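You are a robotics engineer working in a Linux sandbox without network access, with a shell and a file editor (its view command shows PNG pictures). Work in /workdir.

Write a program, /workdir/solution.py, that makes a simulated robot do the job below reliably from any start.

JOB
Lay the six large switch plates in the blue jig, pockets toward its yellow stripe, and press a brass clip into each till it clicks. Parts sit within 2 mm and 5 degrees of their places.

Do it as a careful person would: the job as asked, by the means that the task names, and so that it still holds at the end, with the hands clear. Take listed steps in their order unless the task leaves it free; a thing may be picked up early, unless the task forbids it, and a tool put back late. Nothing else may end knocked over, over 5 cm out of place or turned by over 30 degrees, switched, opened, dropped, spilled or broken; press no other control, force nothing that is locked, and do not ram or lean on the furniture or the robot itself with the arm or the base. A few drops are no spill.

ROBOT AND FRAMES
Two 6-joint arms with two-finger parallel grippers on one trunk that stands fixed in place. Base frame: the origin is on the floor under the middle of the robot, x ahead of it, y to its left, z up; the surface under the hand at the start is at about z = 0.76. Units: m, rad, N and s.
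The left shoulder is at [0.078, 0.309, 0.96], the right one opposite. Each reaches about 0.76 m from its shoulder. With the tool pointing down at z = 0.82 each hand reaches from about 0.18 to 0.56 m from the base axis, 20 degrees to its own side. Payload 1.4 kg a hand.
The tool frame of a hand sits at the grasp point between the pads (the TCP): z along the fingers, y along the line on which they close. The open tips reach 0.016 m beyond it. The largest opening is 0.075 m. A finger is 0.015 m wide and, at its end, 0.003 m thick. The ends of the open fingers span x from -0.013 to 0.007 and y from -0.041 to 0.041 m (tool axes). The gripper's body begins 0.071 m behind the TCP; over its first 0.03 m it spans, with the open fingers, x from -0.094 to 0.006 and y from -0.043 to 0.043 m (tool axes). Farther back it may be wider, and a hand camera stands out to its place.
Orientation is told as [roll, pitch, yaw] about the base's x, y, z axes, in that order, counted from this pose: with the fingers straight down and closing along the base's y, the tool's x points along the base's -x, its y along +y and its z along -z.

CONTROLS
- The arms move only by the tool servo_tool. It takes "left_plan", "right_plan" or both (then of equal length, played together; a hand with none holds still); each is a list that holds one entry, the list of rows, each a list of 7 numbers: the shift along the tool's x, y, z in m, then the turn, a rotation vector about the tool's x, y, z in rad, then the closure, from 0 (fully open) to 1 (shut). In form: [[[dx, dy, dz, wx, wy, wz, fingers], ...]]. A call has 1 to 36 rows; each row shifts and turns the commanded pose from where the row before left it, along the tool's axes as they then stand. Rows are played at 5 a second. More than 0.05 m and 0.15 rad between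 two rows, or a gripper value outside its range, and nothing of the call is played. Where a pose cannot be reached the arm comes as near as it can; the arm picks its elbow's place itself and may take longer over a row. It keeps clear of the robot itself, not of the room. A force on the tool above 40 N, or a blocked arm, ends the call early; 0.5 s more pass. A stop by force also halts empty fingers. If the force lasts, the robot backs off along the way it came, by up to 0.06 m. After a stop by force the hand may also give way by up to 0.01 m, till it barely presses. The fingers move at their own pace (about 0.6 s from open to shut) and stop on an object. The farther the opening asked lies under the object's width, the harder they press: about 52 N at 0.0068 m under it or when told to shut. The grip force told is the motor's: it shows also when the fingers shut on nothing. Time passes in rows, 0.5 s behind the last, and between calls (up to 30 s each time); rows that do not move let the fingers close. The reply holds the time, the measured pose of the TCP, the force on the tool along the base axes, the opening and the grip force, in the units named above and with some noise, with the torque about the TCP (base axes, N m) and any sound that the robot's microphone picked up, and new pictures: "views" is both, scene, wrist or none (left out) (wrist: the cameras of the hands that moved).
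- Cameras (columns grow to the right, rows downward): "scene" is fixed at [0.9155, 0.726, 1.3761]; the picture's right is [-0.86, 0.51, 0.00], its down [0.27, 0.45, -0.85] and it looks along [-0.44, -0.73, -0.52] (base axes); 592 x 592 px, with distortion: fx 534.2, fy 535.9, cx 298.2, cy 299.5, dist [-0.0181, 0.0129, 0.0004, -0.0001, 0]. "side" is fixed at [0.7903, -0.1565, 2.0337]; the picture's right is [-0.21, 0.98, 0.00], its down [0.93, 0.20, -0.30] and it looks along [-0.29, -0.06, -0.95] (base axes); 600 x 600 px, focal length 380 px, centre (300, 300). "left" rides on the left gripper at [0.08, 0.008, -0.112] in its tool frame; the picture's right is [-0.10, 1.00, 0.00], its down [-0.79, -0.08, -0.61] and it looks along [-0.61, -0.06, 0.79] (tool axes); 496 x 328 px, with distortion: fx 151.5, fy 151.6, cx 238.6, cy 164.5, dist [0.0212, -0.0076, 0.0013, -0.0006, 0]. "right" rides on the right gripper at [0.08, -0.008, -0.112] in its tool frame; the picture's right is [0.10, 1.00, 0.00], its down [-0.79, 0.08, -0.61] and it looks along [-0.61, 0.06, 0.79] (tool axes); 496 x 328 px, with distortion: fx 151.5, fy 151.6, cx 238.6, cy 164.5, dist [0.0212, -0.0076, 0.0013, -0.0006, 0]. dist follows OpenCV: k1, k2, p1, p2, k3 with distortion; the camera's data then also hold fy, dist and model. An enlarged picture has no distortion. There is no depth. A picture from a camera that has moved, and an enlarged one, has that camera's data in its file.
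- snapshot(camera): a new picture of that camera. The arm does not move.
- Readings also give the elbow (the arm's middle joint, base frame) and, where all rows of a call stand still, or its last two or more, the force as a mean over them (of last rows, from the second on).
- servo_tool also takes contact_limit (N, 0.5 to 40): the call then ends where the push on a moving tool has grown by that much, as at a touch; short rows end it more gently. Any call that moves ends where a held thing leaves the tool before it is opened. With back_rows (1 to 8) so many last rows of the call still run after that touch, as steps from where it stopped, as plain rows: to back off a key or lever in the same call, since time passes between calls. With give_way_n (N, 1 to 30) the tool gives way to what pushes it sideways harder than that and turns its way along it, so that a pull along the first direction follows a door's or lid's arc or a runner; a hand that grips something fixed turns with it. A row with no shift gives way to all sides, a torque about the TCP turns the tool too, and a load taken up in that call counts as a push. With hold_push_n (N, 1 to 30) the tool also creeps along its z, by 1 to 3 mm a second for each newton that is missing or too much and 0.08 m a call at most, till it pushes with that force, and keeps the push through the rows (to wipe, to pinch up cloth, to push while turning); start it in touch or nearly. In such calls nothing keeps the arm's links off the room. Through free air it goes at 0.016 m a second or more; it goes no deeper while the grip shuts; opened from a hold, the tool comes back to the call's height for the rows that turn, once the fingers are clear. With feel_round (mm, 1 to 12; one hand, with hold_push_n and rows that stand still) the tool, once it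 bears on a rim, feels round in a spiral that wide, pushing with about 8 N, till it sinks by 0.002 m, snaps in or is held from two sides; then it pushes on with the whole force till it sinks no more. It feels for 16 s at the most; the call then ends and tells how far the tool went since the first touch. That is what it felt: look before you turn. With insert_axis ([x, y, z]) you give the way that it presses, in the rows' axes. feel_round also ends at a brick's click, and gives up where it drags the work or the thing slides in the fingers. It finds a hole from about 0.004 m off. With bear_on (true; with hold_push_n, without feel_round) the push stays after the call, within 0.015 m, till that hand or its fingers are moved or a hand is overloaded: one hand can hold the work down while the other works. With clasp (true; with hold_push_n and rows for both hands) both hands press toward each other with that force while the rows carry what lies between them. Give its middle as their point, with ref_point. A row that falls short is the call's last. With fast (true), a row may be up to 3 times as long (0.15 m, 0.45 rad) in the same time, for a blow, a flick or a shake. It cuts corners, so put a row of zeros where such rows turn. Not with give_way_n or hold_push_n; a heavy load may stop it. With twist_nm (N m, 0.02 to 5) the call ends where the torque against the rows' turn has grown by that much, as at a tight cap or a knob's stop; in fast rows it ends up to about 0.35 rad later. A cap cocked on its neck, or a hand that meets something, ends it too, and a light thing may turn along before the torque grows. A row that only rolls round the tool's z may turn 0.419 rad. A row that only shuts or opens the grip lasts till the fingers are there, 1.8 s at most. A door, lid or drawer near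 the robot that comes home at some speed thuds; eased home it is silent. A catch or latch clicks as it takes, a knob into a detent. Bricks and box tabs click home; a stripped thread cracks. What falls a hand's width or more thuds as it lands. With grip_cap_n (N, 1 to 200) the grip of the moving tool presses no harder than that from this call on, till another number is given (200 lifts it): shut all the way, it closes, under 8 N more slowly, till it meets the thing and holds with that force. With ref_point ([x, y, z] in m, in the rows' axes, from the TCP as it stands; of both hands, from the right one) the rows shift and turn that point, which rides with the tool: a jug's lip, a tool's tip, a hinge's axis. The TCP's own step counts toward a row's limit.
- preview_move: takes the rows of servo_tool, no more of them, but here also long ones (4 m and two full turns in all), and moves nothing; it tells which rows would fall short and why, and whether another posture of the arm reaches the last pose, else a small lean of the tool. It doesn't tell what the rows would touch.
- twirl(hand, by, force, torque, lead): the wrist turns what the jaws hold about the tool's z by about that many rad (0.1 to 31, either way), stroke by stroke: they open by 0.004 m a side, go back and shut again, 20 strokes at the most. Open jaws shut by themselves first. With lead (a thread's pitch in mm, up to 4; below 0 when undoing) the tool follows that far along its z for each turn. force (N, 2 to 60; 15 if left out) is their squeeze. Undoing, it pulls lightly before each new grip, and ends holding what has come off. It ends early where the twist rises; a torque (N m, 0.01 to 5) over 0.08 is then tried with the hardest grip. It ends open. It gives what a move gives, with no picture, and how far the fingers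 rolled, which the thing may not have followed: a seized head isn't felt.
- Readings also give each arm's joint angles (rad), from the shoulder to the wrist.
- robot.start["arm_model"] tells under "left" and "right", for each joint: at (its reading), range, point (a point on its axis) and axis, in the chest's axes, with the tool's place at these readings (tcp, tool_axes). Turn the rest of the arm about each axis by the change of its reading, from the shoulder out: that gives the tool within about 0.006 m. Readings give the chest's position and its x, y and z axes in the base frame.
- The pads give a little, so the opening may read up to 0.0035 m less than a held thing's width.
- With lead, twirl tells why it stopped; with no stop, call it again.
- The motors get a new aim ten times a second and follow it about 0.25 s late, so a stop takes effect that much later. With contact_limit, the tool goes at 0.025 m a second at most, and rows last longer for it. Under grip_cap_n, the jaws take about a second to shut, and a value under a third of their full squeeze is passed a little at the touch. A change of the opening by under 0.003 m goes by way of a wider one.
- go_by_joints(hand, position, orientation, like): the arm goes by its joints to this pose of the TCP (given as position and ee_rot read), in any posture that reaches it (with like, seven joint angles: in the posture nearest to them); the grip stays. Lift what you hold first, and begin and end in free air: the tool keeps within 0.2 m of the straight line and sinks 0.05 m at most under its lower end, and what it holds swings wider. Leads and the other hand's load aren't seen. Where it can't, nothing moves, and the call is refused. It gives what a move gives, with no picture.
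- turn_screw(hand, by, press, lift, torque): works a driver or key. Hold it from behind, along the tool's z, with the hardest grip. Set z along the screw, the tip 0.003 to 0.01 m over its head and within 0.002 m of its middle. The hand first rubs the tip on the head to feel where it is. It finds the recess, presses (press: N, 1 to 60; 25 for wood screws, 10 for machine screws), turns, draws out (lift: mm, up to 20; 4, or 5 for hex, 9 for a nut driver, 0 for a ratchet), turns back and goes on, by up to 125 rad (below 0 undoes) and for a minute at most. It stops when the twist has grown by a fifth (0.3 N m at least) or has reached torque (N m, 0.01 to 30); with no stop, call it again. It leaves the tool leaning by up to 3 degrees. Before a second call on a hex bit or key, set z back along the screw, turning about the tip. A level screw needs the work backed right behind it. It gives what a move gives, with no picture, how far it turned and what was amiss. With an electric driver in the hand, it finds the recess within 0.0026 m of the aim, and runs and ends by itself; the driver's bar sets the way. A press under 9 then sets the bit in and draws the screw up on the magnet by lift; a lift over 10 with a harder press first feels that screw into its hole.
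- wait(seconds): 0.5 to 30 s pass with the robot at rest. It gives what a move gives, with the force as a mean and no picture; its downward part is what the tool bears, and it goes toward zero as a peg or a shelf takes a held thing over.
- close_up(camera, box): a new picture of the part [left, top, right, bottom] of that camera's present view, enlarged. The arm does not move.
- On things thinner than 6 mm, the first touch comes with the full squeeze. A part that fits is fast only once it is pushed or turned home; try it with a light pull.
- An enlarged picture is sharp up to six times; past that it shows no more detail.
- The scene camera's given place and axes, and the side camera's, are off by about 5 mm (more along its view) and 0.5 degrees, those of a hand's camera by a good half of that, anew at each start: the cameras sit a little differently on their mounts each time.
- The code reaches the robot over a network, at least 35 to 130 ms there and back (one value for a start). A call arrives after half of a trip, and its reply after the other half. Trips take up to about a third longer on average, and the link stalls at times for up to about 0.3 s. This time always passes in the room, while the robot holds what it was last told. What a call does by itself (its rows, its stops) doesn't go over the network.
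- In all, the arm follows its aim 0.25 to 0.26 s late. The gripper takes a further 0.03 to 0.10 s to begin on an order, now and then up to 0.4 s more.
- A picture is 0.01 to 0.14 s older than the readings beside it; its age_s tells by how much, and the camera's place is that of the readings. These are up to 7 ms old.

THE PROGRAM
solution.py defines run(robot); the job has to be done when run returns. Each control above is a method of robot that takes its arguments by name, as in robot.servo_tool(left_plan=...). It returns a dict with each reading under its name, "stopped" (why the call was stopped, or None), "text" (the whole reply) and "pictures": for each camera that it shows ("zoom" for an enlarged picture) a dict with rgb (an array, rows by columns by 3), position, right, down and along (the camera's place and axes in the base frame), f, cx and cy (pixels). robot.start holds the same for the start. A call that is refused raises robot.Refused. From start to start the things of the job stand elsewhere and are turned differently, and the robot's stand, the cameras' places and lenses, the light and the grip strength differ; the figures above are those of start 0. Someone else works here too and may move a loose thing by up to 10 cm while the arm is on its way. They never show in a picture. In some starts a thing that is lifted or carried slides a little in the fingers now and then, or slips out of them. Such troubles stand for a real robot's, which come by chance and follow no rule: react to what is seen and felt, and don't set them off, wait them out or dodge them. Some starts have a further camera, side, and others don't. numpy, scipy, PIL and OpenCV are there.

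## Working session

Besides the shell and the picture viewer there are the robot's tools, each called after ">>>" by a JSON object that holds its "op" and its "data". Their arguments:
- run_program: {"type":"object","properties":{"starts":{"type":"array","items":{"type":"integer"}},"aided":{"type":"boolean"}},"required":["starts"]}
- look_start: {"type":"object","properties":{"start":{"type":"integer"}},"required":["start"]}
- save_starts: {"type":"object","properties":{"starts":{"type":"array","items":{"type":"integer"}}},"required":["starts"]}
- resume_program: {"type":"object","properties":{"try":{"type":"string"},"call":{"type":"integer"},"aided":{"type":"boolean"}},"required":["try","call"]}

Start 0 reads:
t: 0.0
left_position: [0.2819, 0.4371, 1.0186]
left_ee_rot: [0.004, -0.002, 0.004]
left_force: [0.0, -0.1, -0.3]
left_torque: [0.02, -0.03, 0.0]
left_opening: 0.0749
left_gripper_force: 0.1
left_joint angles: [-0.475, 0.11, 0.0, 1.557, 1.473, 1.573, -0.473]
left_elbow: [0.1024, 0.3226, 1.2222]
right_position: [0.3382, -0.2049, 0.9767]
right_ee_rot: [0.016, -0.012, 0.0]
right_force: [-0.8, -0.6, -0.3]
right_torque: [0.02, -0.01, 0.02]
right_opening: 0.0752
right_gripper_force: 0.2
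right_joint angles: [0.281, 0.229, 0.0, 1.581, 1.316, 1.56, 0.281]
right_elbow: [0.1393, -0.28, 1.2146]
chest position: [0.0, -0.0001, 0.96]
chest axes: [[1.0, 0.0, 0.0], [0.0, 1.0, 0.0], [0.0, 0.0, 1.0]]
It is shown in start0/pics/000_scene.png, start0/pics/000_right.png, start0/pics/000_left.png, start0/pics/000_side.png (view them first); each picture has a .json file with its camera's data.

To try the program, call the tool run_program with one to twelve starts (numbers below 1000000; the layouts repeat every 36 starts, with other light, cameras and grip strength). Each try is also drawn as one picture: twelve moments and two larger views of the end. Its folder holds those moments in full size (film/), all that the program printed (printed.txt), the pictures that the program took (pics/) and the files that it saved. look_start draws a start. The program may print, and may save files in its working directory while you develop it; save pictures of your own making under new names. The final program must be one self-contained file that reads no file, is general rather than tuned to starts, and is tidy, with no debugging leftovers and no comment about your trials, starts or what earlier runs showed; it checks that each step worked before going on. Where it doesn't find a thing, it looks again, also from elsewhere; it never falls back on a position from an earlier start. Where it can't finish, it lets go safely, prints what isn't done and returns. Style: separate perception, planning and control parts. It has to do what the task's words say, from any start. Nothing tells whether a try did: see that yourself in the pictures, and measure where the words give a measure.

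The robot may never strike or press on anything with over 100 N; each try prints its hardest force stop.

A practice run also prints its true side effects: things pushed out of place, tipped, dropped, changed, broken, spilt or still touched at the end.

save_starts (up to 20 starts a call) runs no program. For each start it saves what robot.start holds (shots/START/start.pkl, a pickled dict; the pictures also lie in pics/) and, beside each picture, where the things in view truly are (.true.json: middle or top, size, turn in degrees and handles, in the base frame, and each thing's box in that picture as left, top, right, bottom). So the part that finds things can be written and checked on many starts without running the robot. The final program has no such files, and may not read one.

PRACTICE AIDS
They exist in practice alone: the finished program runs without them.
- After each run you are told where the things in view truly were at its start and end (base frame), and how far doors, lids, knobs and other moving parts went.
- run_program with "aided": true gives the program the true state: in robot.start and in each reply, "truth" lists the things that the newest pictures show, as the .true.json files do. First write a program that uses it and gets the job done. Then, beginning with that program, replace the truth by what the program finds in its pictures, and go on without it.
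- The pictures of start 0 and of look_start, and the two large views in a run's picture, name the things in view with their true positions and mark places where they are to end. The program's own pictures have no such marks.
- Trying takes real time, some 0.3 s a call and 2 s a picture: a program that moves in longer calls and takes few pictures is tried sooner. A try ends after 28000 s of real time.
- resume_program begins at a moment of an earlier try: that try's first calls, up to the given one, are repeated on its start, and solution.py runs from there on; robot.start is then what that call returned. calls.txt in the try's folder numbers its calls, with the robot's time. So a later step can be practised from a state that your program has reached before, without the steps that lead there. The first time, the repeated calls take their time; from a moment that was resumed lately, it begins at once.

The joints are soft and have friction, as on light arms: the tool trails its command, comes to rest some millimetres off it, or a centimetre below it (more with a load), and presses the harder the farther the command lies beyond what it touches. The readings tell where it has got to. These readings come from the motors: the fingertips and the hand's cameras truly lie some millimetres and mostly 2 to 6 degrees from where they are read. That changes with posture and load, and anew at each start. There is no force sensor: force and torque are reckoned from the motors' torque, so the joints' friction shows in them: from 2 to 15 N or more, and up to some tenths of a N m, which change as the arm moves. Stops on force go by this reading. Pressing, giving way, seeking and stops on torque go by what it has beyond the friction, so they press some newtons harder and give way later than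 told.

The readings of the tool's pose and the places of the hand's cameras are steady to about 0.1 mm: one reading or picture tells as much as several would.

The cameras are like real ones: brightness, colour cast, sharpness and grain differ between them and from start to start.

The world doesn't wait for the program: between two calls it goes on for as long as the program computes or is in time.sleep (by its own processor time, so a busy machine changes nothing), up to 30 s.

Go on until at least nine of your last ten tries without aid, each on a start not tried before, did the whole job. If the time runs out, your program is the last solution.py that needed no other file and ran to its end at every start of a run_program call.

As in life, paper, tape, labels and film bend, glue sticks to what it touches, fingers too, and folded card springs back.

```bash
cd /workdir; ls -laR . | head -60; nproc; free -g; python3 -V; cat start0/pics/*.json
```

```text
.:
total 16
drwxr-xr-x  4 agent agent 4096 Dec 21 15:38 .
drwxr-xr-x 22 root  root  4096 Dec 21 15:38 ..
drwxr-xr-x  2 agent agent 4096 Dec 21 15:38 pics
drwxr-xr-x  3 agent agent 4096 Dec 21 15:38 start0

./pics:
total 8
drwxr-xr-x 2 agent agent 4096 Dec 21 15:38 .
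drwxr-xr-x 4 agent agent 4096 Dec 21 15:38 ..

./start0:
total 12
drwxr-xr-x 3 agent agent 4096 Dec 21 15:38 .
drwxr-xr-x 4 agent agent 4096 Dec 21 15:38 ..
drwxr-xr-x 2 agent agent 4096 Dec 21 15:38 pics

./start0/pics:
total 1468
drwxr-xr-x 2 agent agent   4096 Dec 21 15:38 .
drwxr-xr-x 3 agent agent   4096 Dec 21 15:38 ..
-rw-r--r-- 1 agent agent    277 Jan  1  1970 000_left.json
-rw-r--r-- 1 agent agent 212087 Jan  1  1970 000_left.png
-rw-r--r-- 1 agent agent    277 Jan  1  1970 000_right.json
-rw-r--r-- 1 agent agent 217123 Jan  1  1970 000_right.png
-rw-r--r-- 1 agent agent    276 Jan  1  1970 000_scene.json
-rw-r--r-- 1 agent agent 514430 Jan  1  1970 000_scene.png
-rw-r--r-- 1 agent agent    199 Jan  1  1970 000_side.json
-rw-r--r-- 1 agent agent 524980 Jan  1  1970 000_side.png
2
               total        used        free      shared  buff/cache   available
Mem:               3           0           3           0           0           3
Swap:              0           0           0
Python 3.13.15
{"position": [0.2007, 0.4447, 1.1297], "right": [0.096, 0.9954, 0.0032], "down": [0.7857, -0.0777, 0.6138], "along": [0.6112, -0.0564, -0.7895], "f": 151.5, "cx": 238.6, "cy": 164.5, "fy": 151.6, "dist": [0.0212, -0.0076, 0.0013, -0.0006, 0], "model": "radial", "age_s": 0.029}{"position": [0.2569, -0.2154, 1.0869], "right": [-0.0964, 0.9952, 0.0137], "down": [0.779, 0.0669, 0.6234], "along": [0.6196, 0.0707, -0.7818], "f": 151.5, "cx": 238.6, "cy": 164.5, "fy": 151.6, "dist": [0.0212, -0.0076, 0.0013, -0.0006, 0], "model": "radial", "age_s": 0.026}{"position": [0.9155, 0.726, 1.3761], "right": [-0.8577, 0.5142, 0.0], "down": [0.2696, 0.4497, -0.8515], "along": [-0.4378, -0.7303, -0.5244], "f": 534.2, "cx": 298.2, "cy": 299.5, "fy": 535.9, "dist": [-0.0181, 0.0129, 0.0004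, -0.0001, 0], "model": "radial", "age_s": 0.043}{"position": [0.7903, -0.1565, 2.0337], "right": [-0.2138, 0.9769, 0.0], "down": [0.9317, 0.2039, -0.3007], "along": [-0.2937, -0.0643, -0.9537], "f": 379.5, "cx": 300.0, "cy": 300.0, "age_s": 0.031}
```

View /workdir/start0/pics/000_scene.png

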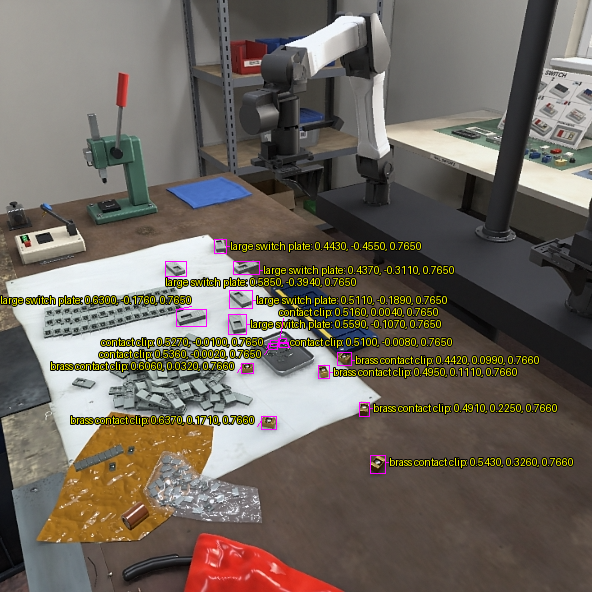

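View /workdir/start0/pics/000_right.png

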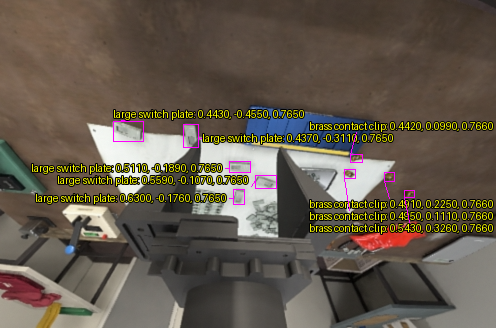

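View /workdir/start0/pics/000_left.png

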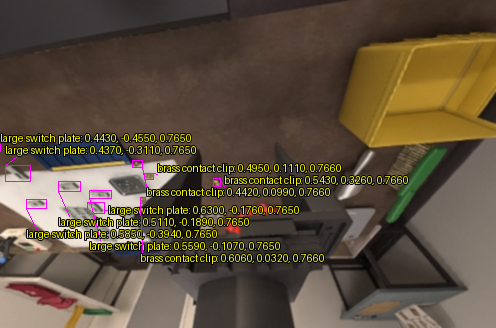

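View /workdir/start0/pics/000_side.png

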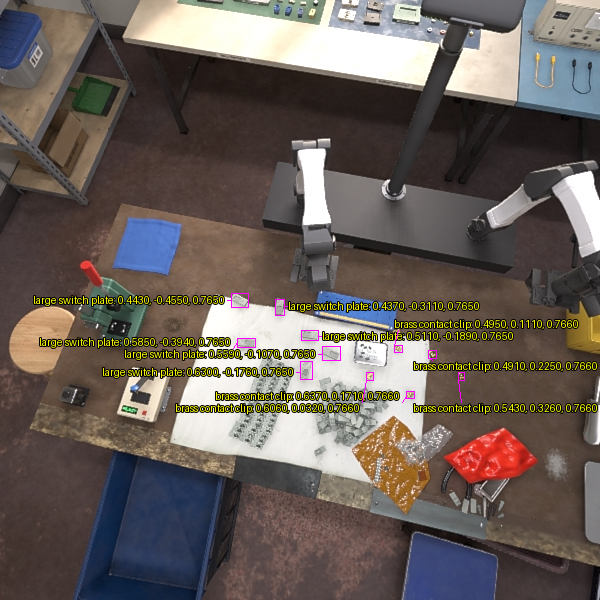

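>>> {"op": "save_starts", "data": {"starts": [0,1,2,3,4,5,6,7,8,9,10,11,12,13,14,15,16,17,18,19]}}

```text
shots/0: start.pkl, pics/000_scene.true.json, pics/000_right.true.json, pics/000_left.true.json, pics/000_side.true.json
shots/1: start.pkl, pics/000_scene.true.json, pics/000_right.true.json, pics/000_left.true.json, pics/000_side.true.json
shots/2: start.pkl, pics/000_scene.true.json, pics/000_right.true.json, pics/000_left.true.json, pics/000_side.true.json
shots/3: start.pkl, pics/000_scene.true.json, pics/000_right.true.json, pics/000_left.true.json, pics/000_side.true.json
shots/4: start.pkl, pics/000_scene.true.json, pics/000_right.true.json, pics/000_left.true.json, pics/000_side.true.json
shots/5: start.pkl, pics/000_scene.true.json, pics/000_right.true.json, pics/000_left.true.json, pics/000_side.true.json
shots/6: start.pkl, pics/000_scene.true.json, pics/000_right.true.json, pics/000_left.true.json, pics/000_side.true.json
shots/7: start.pkl, pics/000_scene.true.json, pics/000_right.true.json, pics/000_left.true.json, pics/000_side.true.json
shots/8: start.pkl, pics/000_scene.true.json, pics/000_right.true.json, pics/000_left.true.json, pics/000_side.true.json
shots/9: start.pkl, pics/000_scene.true.json, pics/000_right.true.json, pics/000_left.true.json, pics/000_side.true.json
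shots/10: start.pkl, pics/000_scene.true.json, pics/000_right.true.json, pics/000_left.true.json, pics/000_side.true.json
shots/11: start.pkl, pics/000_scene.true.json, pics/000_right.true.json, pics/000_left.true.json, pics/000_side.true.json
shots/12: start.pkl, pics/000_scene.true.json, pics/000_right.true.json, pics/000_left.true.json, pics/000_side.true.json
shots/13: start.pkl, pics/000_scene.true.json, pics/000_right.true.json, pics/000_left.true.json, pics/000_side.true.json
shots/14: start.pkl, pics/000_scene.true.json, pics/000_right.true.json, pics/000_left.true.json, pics/000_side.true.json
shots/15: start.pkl, pics/000_scene.true.json, pics/000_right.true.json, pics/000_left.true.json, pics/000_side.true.json
shots/16: start.pkl, pics/000_scene.true.json, pics/000_right.true.json, pics/000_left.true.json, pics/000_side.true.json
shots/17: start.pkl, pics/000_scene.true.json, pics/000_right.true.json, pics/000_left.true.json, pics/000_side.true.json
shots/18: start.pkl, pics/000_scene.true.json, pics/000_right.true.json, pics/000_left.true.json, pics/000_side.true.json
shots/19: start.pkl, pics/000_scene.true.json, pics/000_right.true.json, pics/000_left.true.json, pics/000_side.true.json
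```

>>> {"op": "look_start", "data": {"start": 1}}

```text
t: 0.0
left_position: [0.2169, 0.5068, 1.0039]
left_ee_rot: [0.019, 0.005, 0.002]
left_force: [0.3, 0.6, 0.6]
left_torque: [0.0, 0.01, 0.05]
left_opening: 0.075
left_gripper_force: 0.1
left_joint angles: [-0.789, 0.056, 0.0, 1.674, 1.403, 1.588, -0.787]
left_elbow: [0.0833, 0.3245, 1.2227]
right_position: [0.2953, -0.4084, 0.974]
right_ee_rot: [-0.004, 0.009, -0.002]
right_force: [0.6, 0.6, 0.2]
right_torque: [0.01, 0.0, -0.03]
right_opening: 0.075
right_gripper_force: 0.0
right_joint angles: [-0.367, 0.112, 0.0, 1.733, 1.306, 1.578, -0.365]
right_elbow: [0.1071, -0.3195, 1.2223]
chest position: [0.0001, 0.0, 0.9601]
chest axes: [[1.0, 0.0004, 0.0], [-0.0004, 1.0, 0.0], [0.0, 0.0, 1.0]]
pictures: runs/002_start1/pics/000_scene.png, runs/002_start1/pics/000_right.png, runs/002_start1/pics/000_left.png, runs/002_start1/pics/000_side.png
```

```bash
cd /workdir; ls shots/0 shots/0/pics; cat shots/0/pics/000_scene.true.json; echo; python3 -c "
import pickle
d=pickle.load(open('shots/0/start.pkl','rb'))
for k,v in d.items():
    if k=='pictures':
        for c,p in v.items():
            print(c,{a:(b if a!='rgb' else b.shape) for a,b in p.items()})
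    else: print(k,':',v)
"; pip list 2>/dev/null
```

```text
shots/0:
pics
start.pkl

shots/0/pics:
000_left.json
000_left.png
000_left.true.json
000_right.json
000_right.png
000_right.true.json
000_scene.json
000_scene.png
000_scene.true.json
000_side.json
000_side.png
000_side.true.json
{"time_s": 0.0, "things": [{"name": "large switch plate", "centre": [0.63, -0.176, 0.765], "size": [0.056, 0.025, 0.01], "yaw": -3.0, "tilt": 0, "foot_top_z": [0.76, 0.77], "box": [176, 309, 206, 326]}, {"name": "large switch plate", "centre": [0.437, -0.311, 0.765], "size": [0.056, 0.025, 0.01], "yaw": 5.0, "tilt": 0, "foot_top_z": [0.76, 0.77], "box": [233, 261, 259, 274]}, {"name": "large switch plate", "centre": [0.511, -0.189, 0.765], "size": [0.056, 0.025, 0.01], "yaw": -87.0, "tilt": 0, "foot_top_z": [0.76, 0.77], "box": [229, 290, 252, 308]}, {"name": "large switch plate", "centre": [0.585, -0.394, 0.765], "size": [0.056, 0.025, 0.01], "yaw": 96.0, "tilt": 0, "foot_top_z": [0.76, 0.77], "box": [165, 261, 186, 276]}, {"name": "large switch plate", "centre": [0.559, -0.107, 0.765], "size": [0.056, 0.025, 0.01], "yaw": 76.0, "tilt": 0, "foot_top_z": [0.76, 0.77], "box": [228, 314, 246, 334]}, {"name": "large switch plate", "centre": [0.443, -0.455, 0.765], "size": [0.056, 0.025, 0.01], "yaw": -105.0, "tilt": 0, "foot_top_z": [0.76, 0.77], "box": [214, 239, 226, 253]}, {"name": "brass contact clip", "centre": [0.491, 0.225, 0.766], "size": [0.021, 0.013, 0.012], "yaw": 48.0, "tilt": 0, "foot_top_z": [0.76, 0.772], "box": [359, 402, 369, 416]}, {"name": "brass contact clip", "centre": [0.495, 0.111, 0.766], "size": [0.021, 0.013, 0.012], "yaw": 72.0, "tilt": 0, "foot_top_z": [0.76, 0.772], "box": [318, 365, 329, 378]}, {"name": "brass contact clip", "centre": [0.543, 0.326, 0.766],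 "size": [0.021, 0.013, 0.012], "yaw": -159.0, "tilt": 0, "foot_top_z": [0.76, 0.772], "box": [370, 455, 385, 473]}, {"name": "brass contact clip", "centre": [0.442, 0.099, 0.766], "size": [0.021, 0.013, 0.012], "yaw": -62.0, "tilt": 0, "foot_top_z": [0.76, 0.772], "box": [337, 352, 351, 365]}, {"name": "brass contact clip", "centre": [0.637, 0.171, 0.766], "size": [0.021, 0.013, 0.012], "yaw": 134.0, "tilt": 0, "foot_top_z": [0.76, 0.772], "box": [261, 416, 276, 429]}, {"name": "brass contact clip", "centre": [0.606, 0.032, 0.766], "size": [0.021, 0.013, 0.012], "yaw": 159.0, "tilt": 0, "foot_top_z": [0.76, 0.772], "box": [241, 363, 253, 373]}, {"name": "contact clip", "centre": [0.51, -0.008, 0.765], "size": [0.014, 0.008, 0.003], "yaw": 129.0, "tilt": 0, "foot_top_z": [0.764, 0.767], "box": [278, 338, 286, 343]}, {"name": "contact clip", "centre": [0.527, -0.01, 0.765], "size": [0.014, 0.008, 0.003], "yaw": 106.0, "tilt": 180, "foot_top_z": [0.764, 0.767], "box": [270, 340, 278, 346]}, {"name": "contact clip", "centre": [0.516, 0.004, 0.765], "size": [0.014, 0.008, 0.003], "yaw": 108.0, "tilt": 0, "foot_top_z": [0.764, 0.767], "box": [279, 342, 288, 347]}, {"name": "contact clip", "centre": [0.536, -0.002, 0.765], "size": [0.014, 0.008, 0.003], "yaw": 109.0, "tilt": 0, "foot_top_z": [0.764, 0.767], "box": [268, 343, 277, 349]}]}
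stopped : None
text : t: 0.0
left_position: [0.2819, 0.4371, 1.0186]
left_ee_rot: [0.004, -0.002, 0.004]
left_force: [0.0, -0.1, -0.3]
left_torque: [0.02, -0.03, 0.0]
left_opening: 0.0749
left_gripper_force: 0.1
left_joint angles: [-0.475, 0.11, 0.0, 1.557, 1.473, 1.573, -0.473]
left_elbow: [0.1024, 0.3226, 1.2222]
right_position: [0.3382, -0.2049, 0.9767]
right_ee_rot: [0.016, -0.012, 0.0]
right_force: [-0.8, -0.6, -0.3]
right_torque: [0.02, -0.01, 0.02]
right_opening: 0.0752
right_gripper_force: 0.2
right_joint angles: [0.281, 0.229, 0.0, 1.581, 1.316, 1.56, 0.281]
right_elbow: [0.1393, -0.28, 1.2146]
chest position: [0.0, -0.0001, 0.96]
chest axes: [[1.0, 0.0, 0.0], [0.0, 1.0, 0.0], [0.0, 0.0, 1.0]]
t : 0.0
left_position : [0.2819, 0.4371, 1.0186]
left_ee_rot : [0.004, -0.002, 0.004]
left_force : [0.0, -0.1, -0.3]
left_torque : [0.02, -0.03, 0.0]
left_opening : 0.0749
left_gripper_force : 0.1
left_joint angles : [-0.475, 0.11, 0.0, 1.557, 1.473, 1.573, -0.473]
left_elbow : [0.1024, 0.3226, 1.2222]
right_position : [0.3382, -0.2049, 0.9767]
right_ee_rot : [0.016, -0.012, 0.0]
right_force : [-0.8, -0.6, -0.3]
right_torque : [0.02, -0.01, 0.02]
right_opening : 0.0752
right_gripper_force : 0.2
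right_joint angles : [0.281, 0.229, 0.0, 1.581, 1.316, 1.56, 0.281]
right_elbow : [0.1393, -0.28, 1.2146]
chest position : [0.0, -0.0001, 0.96]
chest axes : [[1.0, 0.0, 0.0], [0.0, 1.0, 0.0], [0.0, 0.0, 1.0]]
scene {'position': array([0.9155, 0.726 , 1.3761]), 'right': array([-0.8577,  0.5142,  0.    ]), 'down': array([ 0.2696,  0.4497, -0.8515]), 'along': array([-0.4378, -0.7303, -0.5244]), 'f': 534.2, 'cx': 298.2, 'cy': 299.5, 'fy': 535.9, 'dist': array([-0.0181,  0.0129,  0.0004, -0.0001,  0.    ]), 'model': 'radial', 'age_s': 0.043, 'rgb': (592, 592, 3)}
right {'position': array([ 0.2569, -0.2154,  1.0869]), 'right': array([-0.0964,  0.9952,  0.0137]), 'down': array([0.779 , 0.0669, 0.6234]), 'along': array([ 0.6196,  0.0707, -0.7818]), 'f': 151.5, 'cx': 238.6, 'cy': 164.5, 'fy': 151.6, 'dist': array([ 0.0212, -0.0076,  0.0013, -0.0006,  0.    ]), 'model': 'radial', 'age_s': 0.026, 'rgb': (328, 496, 3)}
left {'position': array([0.2007, 0.4447, 1.1297]), 'right': array([0.096 , 0.9954, 0.0032]), 'down': array([ 0.7857, -0.0777,  0.6138]), 'along': array([ 0.6112, -0.0564, -0.7895]), 'f': 151.5, 'cx': 238.6, 'cy': 164.5, 'fy': 151.6, 'dist': array([ 0.0212, -0.0076,  0.0013, -0.0006,  0.    ]), 'model': 'radial', 'age_s': 0.029, 'rgb': (328, 496, 3)}
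side {'position': array([ 0.7903, -0.1565,  2.0337]), 'right': array([-0.2138,  0.9769,  0.    ]), 'down': array([ 0.9317,  0.2039, -0.3007]), 'along': array([-0.2937, -0.0643, -0.9537]), 'f': 379.5, 'cx': 300.0, 'cy': 300.0, 'age_s': 0.031, 'rgb': (600, 600, 3)}
arm_model : {'left': {'at': [-0.47525, 0.10943, 0.0, 1.55701, 1.47236, 1.57254, -0.47229], 'range': [[-2.58309, 3.01942], [-1.53589, 2.05949], [0.0, 0.0], [0.03491, 3.05433], [-1.53589, 1.53589], [0.03491, 3.10669], [-2.05949, 2.05949]], 'point': [[0.06, 0.3, -0.0409], [0.0778, 0.3091, 0.0], [0.0778, 0.3091, 0.0], [0.1034, 0.3223, 0.2624], [0.3254, 0.4365, 0.2988], [0.3607, 0.4547, 0.2249], [0.3256, 0.4367, 0.1895]], 'axis': [[0.0, 0.0, -1.0], [-0.4575, 0.8892, 0.0], [0.0, 0.0, 0.0], [-0.4575, 0.8892, 0.0], [-0.4575, 0.8892, 0.0], [0.8892, 0.4575, 0.0029], [-0.0017, -0.0029, 1.0]], 'slides': [False, False, False, False, False, False, False], 'tcp': [0.2818, 0.437, 0.0584], 'tool_axes': [[-1.0, -0.0029, -0.0017], [-0.0029, 1.0, 0.0029], [0.0017, 0.0029, -1.0]]}, 'right': {'at': [0.28117, 0.22864, 0.0, 1.58092, 1.31598, 1.5598, 0.28117], 'range': [[-2.58309, 3.01942], [-1.53589, 2.05949], [0.0, 0.0], [0.03491, 3.05433], [-1.53589, 1.53589], [0.03491, 3.10669], [-2.05949, 2.05949]], 'point': [[0.06, -0.3, -0.0409], [0.0792, -0.2944, 0.0], [0.0792, -0.2944, 0.0], [0.1367, -0.2778, 0.2571], [0.379, -0.2078, 0.2575], [0.4181, -0.1966, 0.1841], [0.3806, -0.207, 0.1482]], 'axis': [[0.0, 0.0, 1.0], [-0.2774, 0.9607, 0.0], [0.0, 0.0, 0.0], [-0.2774, 0.9607, 0.0], [-0.2774, 0.9607, 0.0], [-0.9606, -0.2774, -0.0161], [0.0124, 0.015, -0.9998]], 'slides': [False, False, False, False, False, False, False], 'tcp': [0.3382, -0.205, 0.0167], 'tool_axes': [[-0.9999, 0.0001, -0.0124], [-0.0001, 0.9999, 0.015], [0.0124, 0.015, -0.9998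]]}}
```

View /workdir/runs/002_start1/pics/000_scene.png

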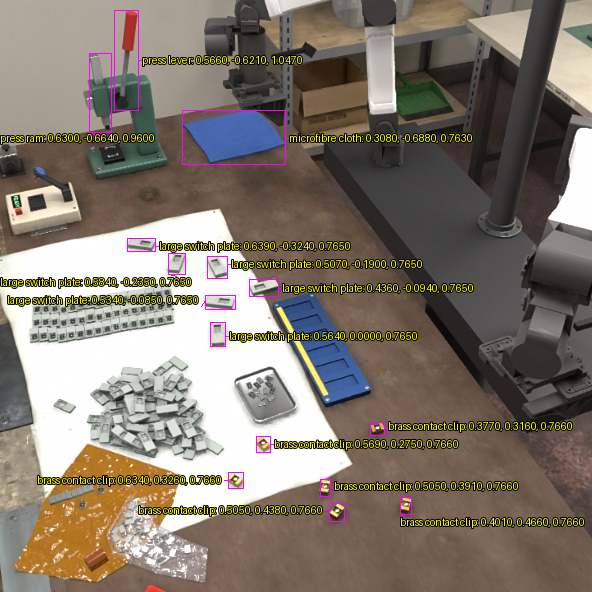

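>>> {"op": "save_starts", "data": {"starts": [20,21,22,23,24,25,26,27,28,29,30,31,32,33,34,35]}}

```text
shots/20: start.pkl, pics/000_scene.true.json, pics/000_right.true.json, pics/000_left.true.json, pics/000_side.true.json
shots/21: start.pkl, pics/000_scene.true.json, pics/000_right.true.json, pics/000_left.true.json, pics/000_side.true.json
shots/22: start.pkl, pics/000_scene.true.json, pics/000_right.true.json, pics/000_left.true.json, pics/000_side.true.json
shots/23: start.pkl, pics/000_scene.true.json, pics/000_right.true.json, pics/000_left.true.json, pics/000_side.true.json
shots/24: start.pkl, pics/000_scene.true.json, pics/000_right.true.json, pics/000_left.true.json, pics/000_side.true.json
shots/25: start.pkl, pics/000_scene.true.json, pics/000_right.true.json, pics/000_left.true.json, pics/000_side.true.json
shots/26: start.pkl, pics/000_scene.true.json, pics/000_right.true.json, pics/000_left.true.json, pics/000_side.true.json
shots/27: start.pkl, pics/000_scene.true.json, pics/000_right.true.json, pics/000_left.true.json, pics/000_side.true.json
shots/28: start.pkl, pics/000_scene.true.json, pics/000_right.true.json, pics/000_left.true.json, pics/000_side.true.json
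shots/29: start.pkl, pics/000_scene.true.json, pics/000_right.true.json, pics/000_left.true.json, pics/000_side.true.json
shots/30: start.pkl, pics/000_scene.true.json, pics/000_right.true.json, pics/000_left.true.json, pics/000_side.true.json
shots/31: start.pkl, pics/000_scene.true.json, pics/000_right.true.json, pics/000_left.true.json, pics/000_side.true.json
shots/32: start.pkl, pics/000_scene.true.json, pics/000_right.true.json, pics/000_left.true.json, pics/000_side.true.json
shots/33: start.pkl, pics/000_scene.true.json, pics/000_right.true.json, pics/000_left.true.json, pics/000_side.true.json
shots/34: start.pkl, pics/000_scene.true.json, pics/000_right.true.json, pics/000_left.true.json, pics/000_side.true.json
shots/35: start.pkl, pics/000_scene.true.json, pics/000_right.true.json, pics/000_left.true.json, pics/000_side.true.json
```

```bash
cd /workdir; python3 -c "
import json,glob,pickle,numpy as np,os
names={}
for s in range(36):
    th={}
    for f in glob.glob(f'shots/{s}/pics/*.true.json'):
        for t in json.load(open(f))['things']:
            th[(t['name'],tuple(t.get('centre',t.get('top',[0]))))]=t
    d=pickle.load(open(f'shots/{s}/start.pkl','rb'))
    P=np.array([t['centre'] for t in th.values() if t['name']=='large switch plate'])
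    C=np.array([t['centre'] for t in th.values() if t['name']=='brass contact clip'])
    for t in th.values(): names.setdefault(t['name'],t)
    print(s,len(P),len(C),'P',P.min(0),P.max(0),'C',C.min(0),C.max(0),list(d['pictures']), np.round(d['pictures']['scene']['position'],2), set(t['tilt'] for t in th.values() if t['name'] in('large switch plate','brass contact clip')))
for n,t in names.items(): print(t)
"
python3 -c "import numpy,scipy,cv2,PIL;print(numpy.__version__,scipy.__version__,cv2.__version__)"; python3 -c "import matplotlib"; python3 -c "import mujoco"; which gcc g++ cc
```

```text
0 6 6 P [ 0.437 -0.455  0.765] [ 0.63  -0.107  0.765] C [0.442 0.032 0.766] [0.637 0.326 0.766] ['scene', 'right', 'left', 'side'] [0.92 0.73 1.38] {0}
1 6 6 P [ 0.436 -0.324  0.765] [0.639 0.    0.765] C [0.377 0.275 0.766] [0.634 0.466 0.766] ['scene', 'right', 'left', 'side'] [0.8  1.01 1.81] {0}
2 6 6 P [ 0.481 -0.479  0.765] [ 0.634 -0.145  0.765] C [ 0.504 -0.08   0.766] [0.714 0.333 0.766] ['scene', 'right', 'left', 'side'] [0.45 0.84 1.33] {0}
3 6 6 P [ 0.431 -0.34   0.765] [ 0.688 -0.04   0.765] C [ 0.293 -0.093  0.766] [0.596 0.26  0.766] ['scene', 'right', 'left', 'side'] [ 0.48 -1.33  1.92] {0}
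4 6 6 P [ 0.437 -0.378  0.765] [ 0.656 -0.075  0.765] C [0.466 0.024 0.766] [0.585 0.402 0.766] ['scene', 'right', 'left', 'side'] [0.96 0.78 1.96] {0}
5 6 6 P [ 0.433 -0.438  0.765] [0.557 0.013 0.765] C [0.418 0.144 0.766] [0.616 0.341 0.766] ['scene', 'right', 'left', 'side'] [0.5  0.91 1.29] {0}
6 6 6 P [ 0.435 -0.375  0.765] [ 0.592 -0.102  0.765] C [0.432 0.007 0.766] [0.615 0.33  0.766] ['scene', 'right', 'left', 'side'] [0.33 0.65 1.74] {0}
7 6 6 P [ 0.491 -0.52   0.765] [ 0.62  -0.141  0.765] C [0.368 0.111 0.766] [0.62  0.308 0.766] ['scene', 'right', 'left', 'side'] [0.42 0.93 1.24] {0}
8 6 6 P [ 0.432 -0.427  0.765] [ 0.565 -0.027  0.765] C [ 0.369 -0.016  0.766] [0.615 0.226 0.766] ['scene', 'right', 'left', 'side'] [0.77 0.58 1.69] {0}
9 6 6 P [ 0.429 -0.348  0.765] [ 0.695 -0.085  0.765] C [0.257 0.08  0.766] [0.622 0.44  0.766] ['scene', 'right', 'left', 'side'] [0.65 0.91 1.24] {0}
10 6 6 P [ 0.433 -0.542  0.765] [ 0.585 -0.164  0.765] C [ 0.429 -0.261  0.766] [0.583 0.237 0.766] ['scene', 'right', 'left', 'side'] [0.9  0.58 1.36] {0}
11 6 6 P [ 0.436 -0.378  0.765] [ 0.624 -0.059  0.765] C [0.3   0.077 0.766] [0.573 0.494 0.766] ['scene', 'right', 'left', 'side'] [0.74 0.91 1.29] {0}
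12 6 6 P [ 0.437 -0.306  0.765] [ 0.648 -0.047  0.765] C [0.411 0.102 0.766] [0.677 0.442 0.766] ['scene', 'right', 'left', 'side'] [0.7  0.71 1.61] {0}
13 6 6 P [ 0.479 -0.392  0.765] [ 0.691 -0.076  0.765] C [0.501 0.217 0.766] [0.657 0.471 0.766] ['scene', 'right', 'left', 'side'] [1.   1.13 1.46] {0}
14 6 6 P [ 0.441 -0.53   0.765] [ 0.616 -0.2    0.765] C [ 0.351 -0.124  0.766] [0.575 0.277 0.766] ['scene', 'right', 'left', 'side'] [0.75 0.54 1.69] {0}
15 6 6 P [ 0.492 -0.396  0.765] [ 0.587 -0.049  0.765] C [0.502 0.024 0.766] [0.562 0.375 0.766] ['scene', 'right', 'left', 'side'] [0.78 0.48 1.73] {0}
16 6 6 P [ 0.433 -0.378  0.765] [ 0.665 -0.116  0.765] C [0.253 0.073 0.766] [0.644 0.413 0.766] ['scene', 'right', 'left', 'side'] [1.15 0.18 1.75] {0}
17 6 6 P [ 0.432 -0.379  0.765] [ 0.587 -0.056  0.765] C [ 0.324 -0.004  0.766] [0.608 0.359 0.766] ['scene', 'right', 'left', 'side'] [0.75 0.8  1.15] {0}
18 6 6 P [ 0.439 -0.498  0.765] [ 0.593 -0.131  0.765] C [ 0.44  -0.206  0.766] [0.64  0.233 0.766] ['scene', 'right', 'left', 'side'] [0.54 0.57 1.61] {0}
19 6 6 P [ 0.433 -0.51   0.765] [ 0.574 -0.077  0.765] C [0.308 0.19  0.766] [0.615 0.285 0.766] ['scene', 'right', 'left', 'side'] [0.78 0.47 1.81] {0}
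20 6 6 P [ 0.435 -0.515  0.765] [ 0.597 -0.235  0.765] C [0.309 0.095 0.766] [0.593 0.325 0.766] ['scene', 'right', 'left', 'side'] [ 1.3  -0.29  1.63] {0}
21 6 6 P [ 0.427 -0.407  0.765] [ 0.647 -0.082  0.765] C [ 0.44  -0.002  0.766] [0.642 0.347 0.766] ['scene', 'right', 'left', 'side'] [0.56 0.93 1.19] {0}
22 6 6 P [ 0.433 -0.471  0.765] [ 0.663 -0.208  0.765] C [ 0.321 -0.225  0.766] [0.555 0.245 0.766] ['scene', 'right', 'left', 'side'] [0.83 0.66 1.15] {0}
23 6 6 P [ 0.437 -0.377  0.765] [ 0.623 -0.063  0.765] C [ 0.466 -0.006  0.766] [0.637 0.401 0.766] ['scene', 'right', 'left', 'side'] [0.67 0.6  1.67] {0}
24 6 6 P [ 0.442 -0.391  0.765] [ 0.615 -0.072  0.765] C [0.405 0.16  0.766] [0.627 0.296 0.766] ['scene', 'right', 'left', 'side'] [0.79 0.53 1.74] {0}
25 6 6 P [ 0.43  -0.519  0.765] [ 0.626 -0.233  0.765] C [ 0.389 -0.161  0.766] [0.585 0.258 0.766] ['scene', 'right', 'left', 'side'] [0.68 0.68 1.3 ] {0}
26 6 6 P [ 0.436 -0.455  0.765] [ 0.6   -0.057  0.765] C [0.45  0.193 0.766] [0.57  0.4   0.766] ['scene', 'right', 'left', 'side'] [ 0.43 -0.96  1.78] {0}
27 6 6 P [ 0.436 -0.415  0.765] [ 0.58  -0.037  0.765] C [0.296 0.172 0.766] [0.595 0.361 0.766] ['scene', 'right', 'left', 'side'] [0.7  0.77 1.34] {0}
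28 6 6 P [ 0.433 -0.461  0.765] [ 0.562 -0.118  0.765] C [ 0.315 -0.142  0.766] [0.546 0.21  0.766] ['scene', 'right', 'left', 'side'] [ 1.13 -0.43  1.73] {0}
29 6 6 P [ 0.441 -0.384  0.765] [0.543 0.052 0.765] C [0.47  0.302 0.766] [0.667 0.41  0.766] ['scene', 'right', 'left', 'side'] [0.76 0.64 1.71] {0}
30 6 6 P [ 0.441 -0.487  0.765] [ 0.686 -0.122  0.765] C [0.261 0.047 0.766] [0.622 0.318 0.766] ['scene', 'right', 'left', 'side'] [ 1.13 -0.08  1.82] {0}
31 6 6 P [ 0.439 -0.311  0.765] [0.614 0.033 0.765] C [ 0.372 -0.092  0.766] [0.657 0.435 0.766] ['scene', 'right', 'left', 'side'] [0.94 1.12 1.44] {0}
32 6 6 P [ 0.429 -0.362  0.765] [0.591 0.02  0.765] C [0.465 0.024 0.766] [0.608 0.351 0.766] ['scene', 'right', 'left', 'side'] [ 0.89 -1.31  1.65] {0}
33 6 6 P [ 0.438 -0.461  0.765] [ 0.617 -0.044  0.765] C [0.381 0.061 0.766] [0.623 0.34  0.766] ['scene', 'right', 'left', 'side'] [1.1  0.37 1.55] {0}
34 6 6 P [ 0.489 -0.436  0.765] [ 0.662 -0.003  0.765] C [0.448 0.226 0.766] [0.638 0.409 0.766] ['scene', 'right', 'left', 'side'] [0.58 0.83 1.51] {0}
35 6 6 P [ 0.432 -0.418  0.765] [ 0.717 -0.142  0.765] C [ 0.28  -0.123  0.766] [0.57  0.25  0.766] ['scene', 'right', 'left', 'side'] [0.8  0.52 1.76] {0}
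{'name': 'large switch plate', 'centre': [0.63, -0.176, 0.765], 'size': [0.056, 0.025, 0.01], 'yaw': -3.0, 'tilt': 0, 'foot_top_z': [0.76, 0.77], 'box': [87, 202, 104, 213]}
{'name': 'brass contact clip', 'centre': [0.491, 0.225, 0.766], 'size': [0.021, 0.013, 0.012], 'yaw': 48.0, 'tilt': 0, 'foot_top_z': [0.76, 0.772]}
{'name': 'contact clip', 'centre': [0.51, -0.008, 0.765], 'size': [0.014, 0.008, 0.003], 'yaw': 129.0, 'tilt': 0, 'foot_top_z': [0.764, 0.767]}
{'name': 'microfibre cloth', 'centre': [0.308, -0.688, 0.763], 'corners': [[0.201, -0.595, 0.763], [0.216, -0.799, 0.764], [0.422, -0.784, 0.763], [0.406, -0.58, 0.763]], 'top_z': 0.765}
{'name': 'press lever', 'centre': [0.566, -0.621, 1.047], 'handles': [[0.55, -0.62, 1.109]], 'moves': 'turns', 'axis': [0.0, 1.0, 0.0], 'pivot': [0.592, -0.62, 0.95], 'now': -0.0, 'shut_open': [0.0, 95.0]}
{'name': 'press ram', 'centre': [0.63, -0.664, 0.96], 'moves': 'slides', 'axis': [0.0, 0.0, -1.0], 'now': -0.0, 'shut_open': [0.0, 0.062]}
{'name': 'steel clip dish', 'centre': [0.53, 0.075, 0.765], 'size': [0.11, 0.08, 0.011], 'yaw': 94.0, 'tilt': 0, 'foot_top_z': [0.76, 0.771], 'box': [112, 189, 149, 211]}
{'name': 'assembled switch plate', 'centre': [0.63, -0.22, 0.762], 'size': [0.037, 0.017, 0.005], 'yaw': 85.0, 'tilt': 0, 'foot_top_z': [0.76, 0.765], 'box': [69, 223, 81, 227]}
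{'name': 'moulded switch plate', 'centre': [0.649, 0.096, 0.762], 'size': [0.037, 0.017, 0.005], 'yaw': -56.0, 'tilt': 180, 'foot_top_z': [0.76, 0.765], 'box': [229, 195, 240, 201]}
2.3.5 1.16.1 4.12.0Traceback (most recent call last):
  File "<string>", line 1, in <module>
    import matplotlib
ModuleNotFoundError: No module named 'matplotlib'
which: no gcc in (/usr/local/sbin:/usr/local/bin:/usr/sbin:/usr/bin:/sbin:/bin)
which: no g++ in (/usr/local/sbin:/usr/local/bin:/usr/sbin:/usr/bin:/sbin:/bin)
which: no cc in (/usr/local/sbin:/usr/local/bin:/usr/sbin:/usr/bin:/sbin:/bin)
```

```bash
cd /workdir; python3 -c "
import cv2,numpy as np
for k in range(3):
    ims=[cv2.resize(cv2.imread(f'shots/{s}/pics/000_scene.png'),(480,480),interpolation=cv2.INTER_AREA) for s in range(k*12,k*12+12)]
    cv2.imwrite(f'pics/m{k}.png',np.vstack([np.hstack(ims[i*4:i*4+4]) for i in range(3)]))
"
```

```text
(no output)
```

View /workdir/pics/m0.png

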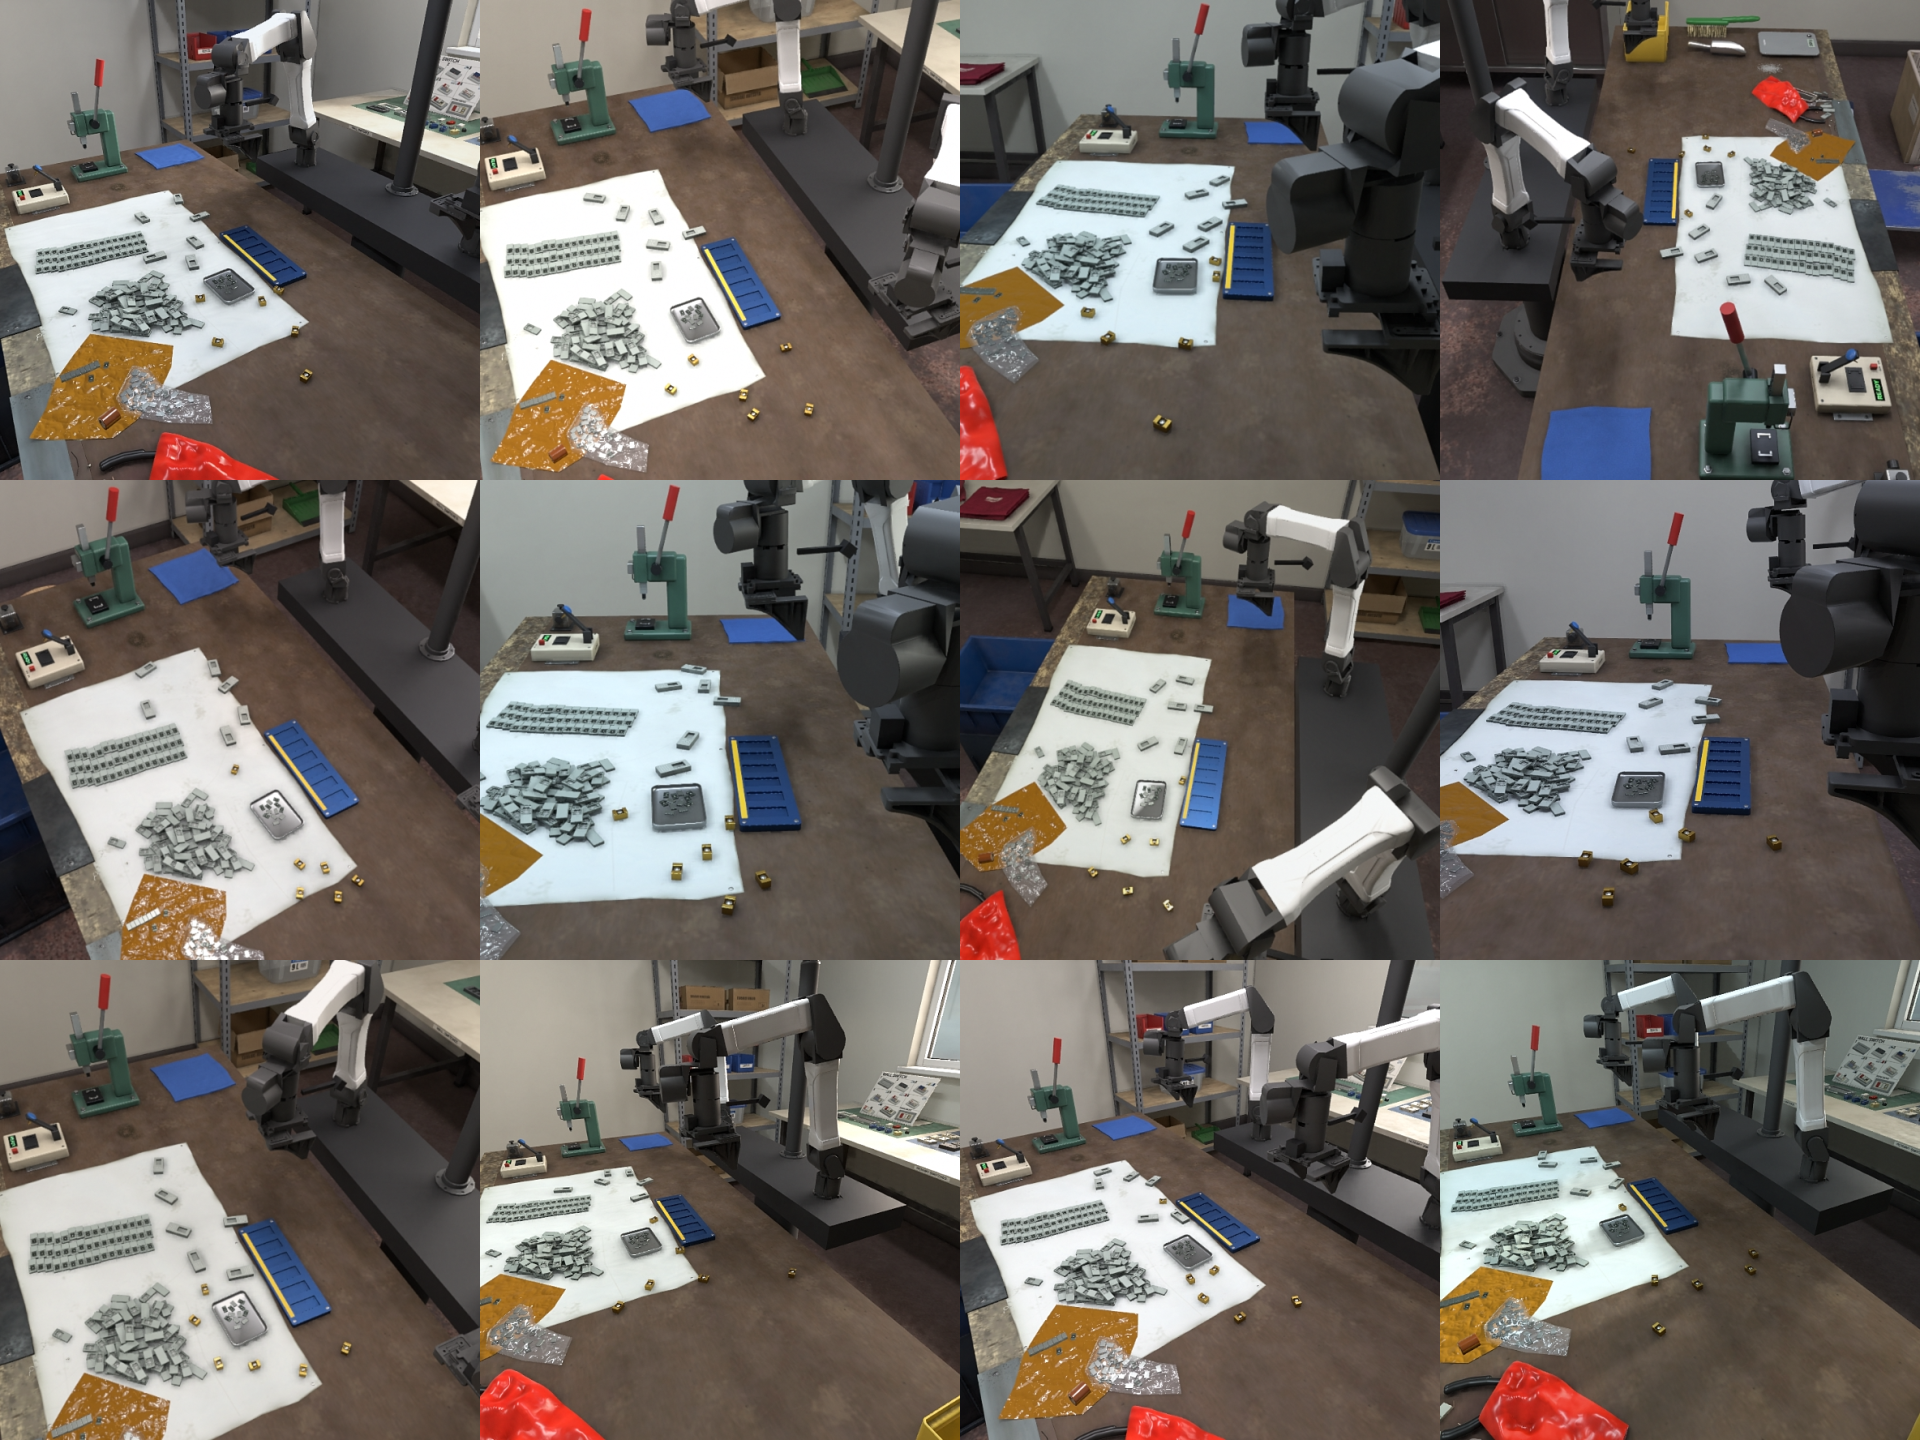

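```bash
cd /workdir; cat > solution.py <<'EOF'
import numpy as np, cv2, pickle
from scipy.spatial.transform import Rotation as Rot
R0=np.diag([-1.,1,-1])
def toolR(rpy): return Rot.from_euler('xyz',rpy).as_matrix()@R0
def proj(c,p):
    d=np.array(p)-c['position']; z=d@c['along']
    return np.array([c['cx']+c['f']*(d@c['right'])/z, c['cy']+c['f']*(d@c['down'])/z])
def run(robot):
    s=robot.start
    for t in s.get('truth',[]): print(t)
    print([m for m in dir(robot) if not m.startswith('_')])
    def zoom(cam,c,p,half):
        u=proj(c,p)
        r=robot.close_up(camera=cam,box=[int(u[0]-half),int(u[1]-half),int(u[0]+half),int(u[1]+half)])
        z=r['pictures']['zoom']; print({k:(v if k!='rgb' else v.shape) for k,v in z.items()})
        print(r['text'])
        return r
    zoom('scene',s['pictures']['scene'],[0.38,-0.03,0.76],60)
    zoom('side',s['pictures']['side'],[0.38,-0.03,0.76],50)
    cmd={h:(np.array(s[h+'_position']),toolR(s[h+'_ee_rot'])) for h in ('left','right')}
    def move(h,p,rpy,g=0,views=None):
        p0,Ra=cmd[h]; Rb=toolR(rpy); p=np.array(p)
        w=Rot.from_matrix(Ra.T@Rb).as_rotvec()
        n=max(int(np.ceil(max(np.linalg.norm(p-p0)/0.04,np.linalg.norm(w)/0.14))),1)
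        rows=[];R=Ra
        for i in range(n):
            rows.append([*(R.T@(p-p0)/n),*(w/n),g]); R=R@Rot.from_rotvec(w/n).as_matrix()
        rows+= [[0,0,0,0,0,0,g]]*2
        kw={h+'_plan':[[[float(x) for x in r] for r in rows]]}
        if views: kw['views']=views
        r=robot.servo_tool(**kw); cmd[h]=(p,Rb)
        print('cmd',p,rpy); print(r['text']); return r
    r=move('right',[0.39,-0.05,0.82],[0,0,0],0,'wrist')
    for t in r.get('truth',[]): print(t)
    c=r['pictures']['right']
    r=robot.close_up(camera='right',box=[120,60,360,260]); print({k:(v if k!='rgb' else v.shape) for k,v in r['pictures']['zoom'].items()})
    r=robot.close_up(camera='right',box=[190,110,290,210]); print({k:(v if k!='rgb' else v.shape) for k,v in r['pictures']['zoom'].items()})
    r=move('right',[0.437,-0.311,0.80],[0,0,0.087],0.4,'wrist')
    r=robot.close_up(camera='right',box=[190,110,290,210])
    r=move('left',[0.543,0.326,0.80],[0,0,0.087],0.6,'wrist')
    r=robot.close_up(camera='left',box=[190,110,290,210])
    r=move('left',[0.543,0.326,0.80],[0,0,1.2],0.6,'wrist')
    r=robot.close_up(camera='left',box=[190,110,290,210])
    r=robot.close_up(camera='scene',box=[330,380,430,480])
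EOF
```

```text
(no output)
```

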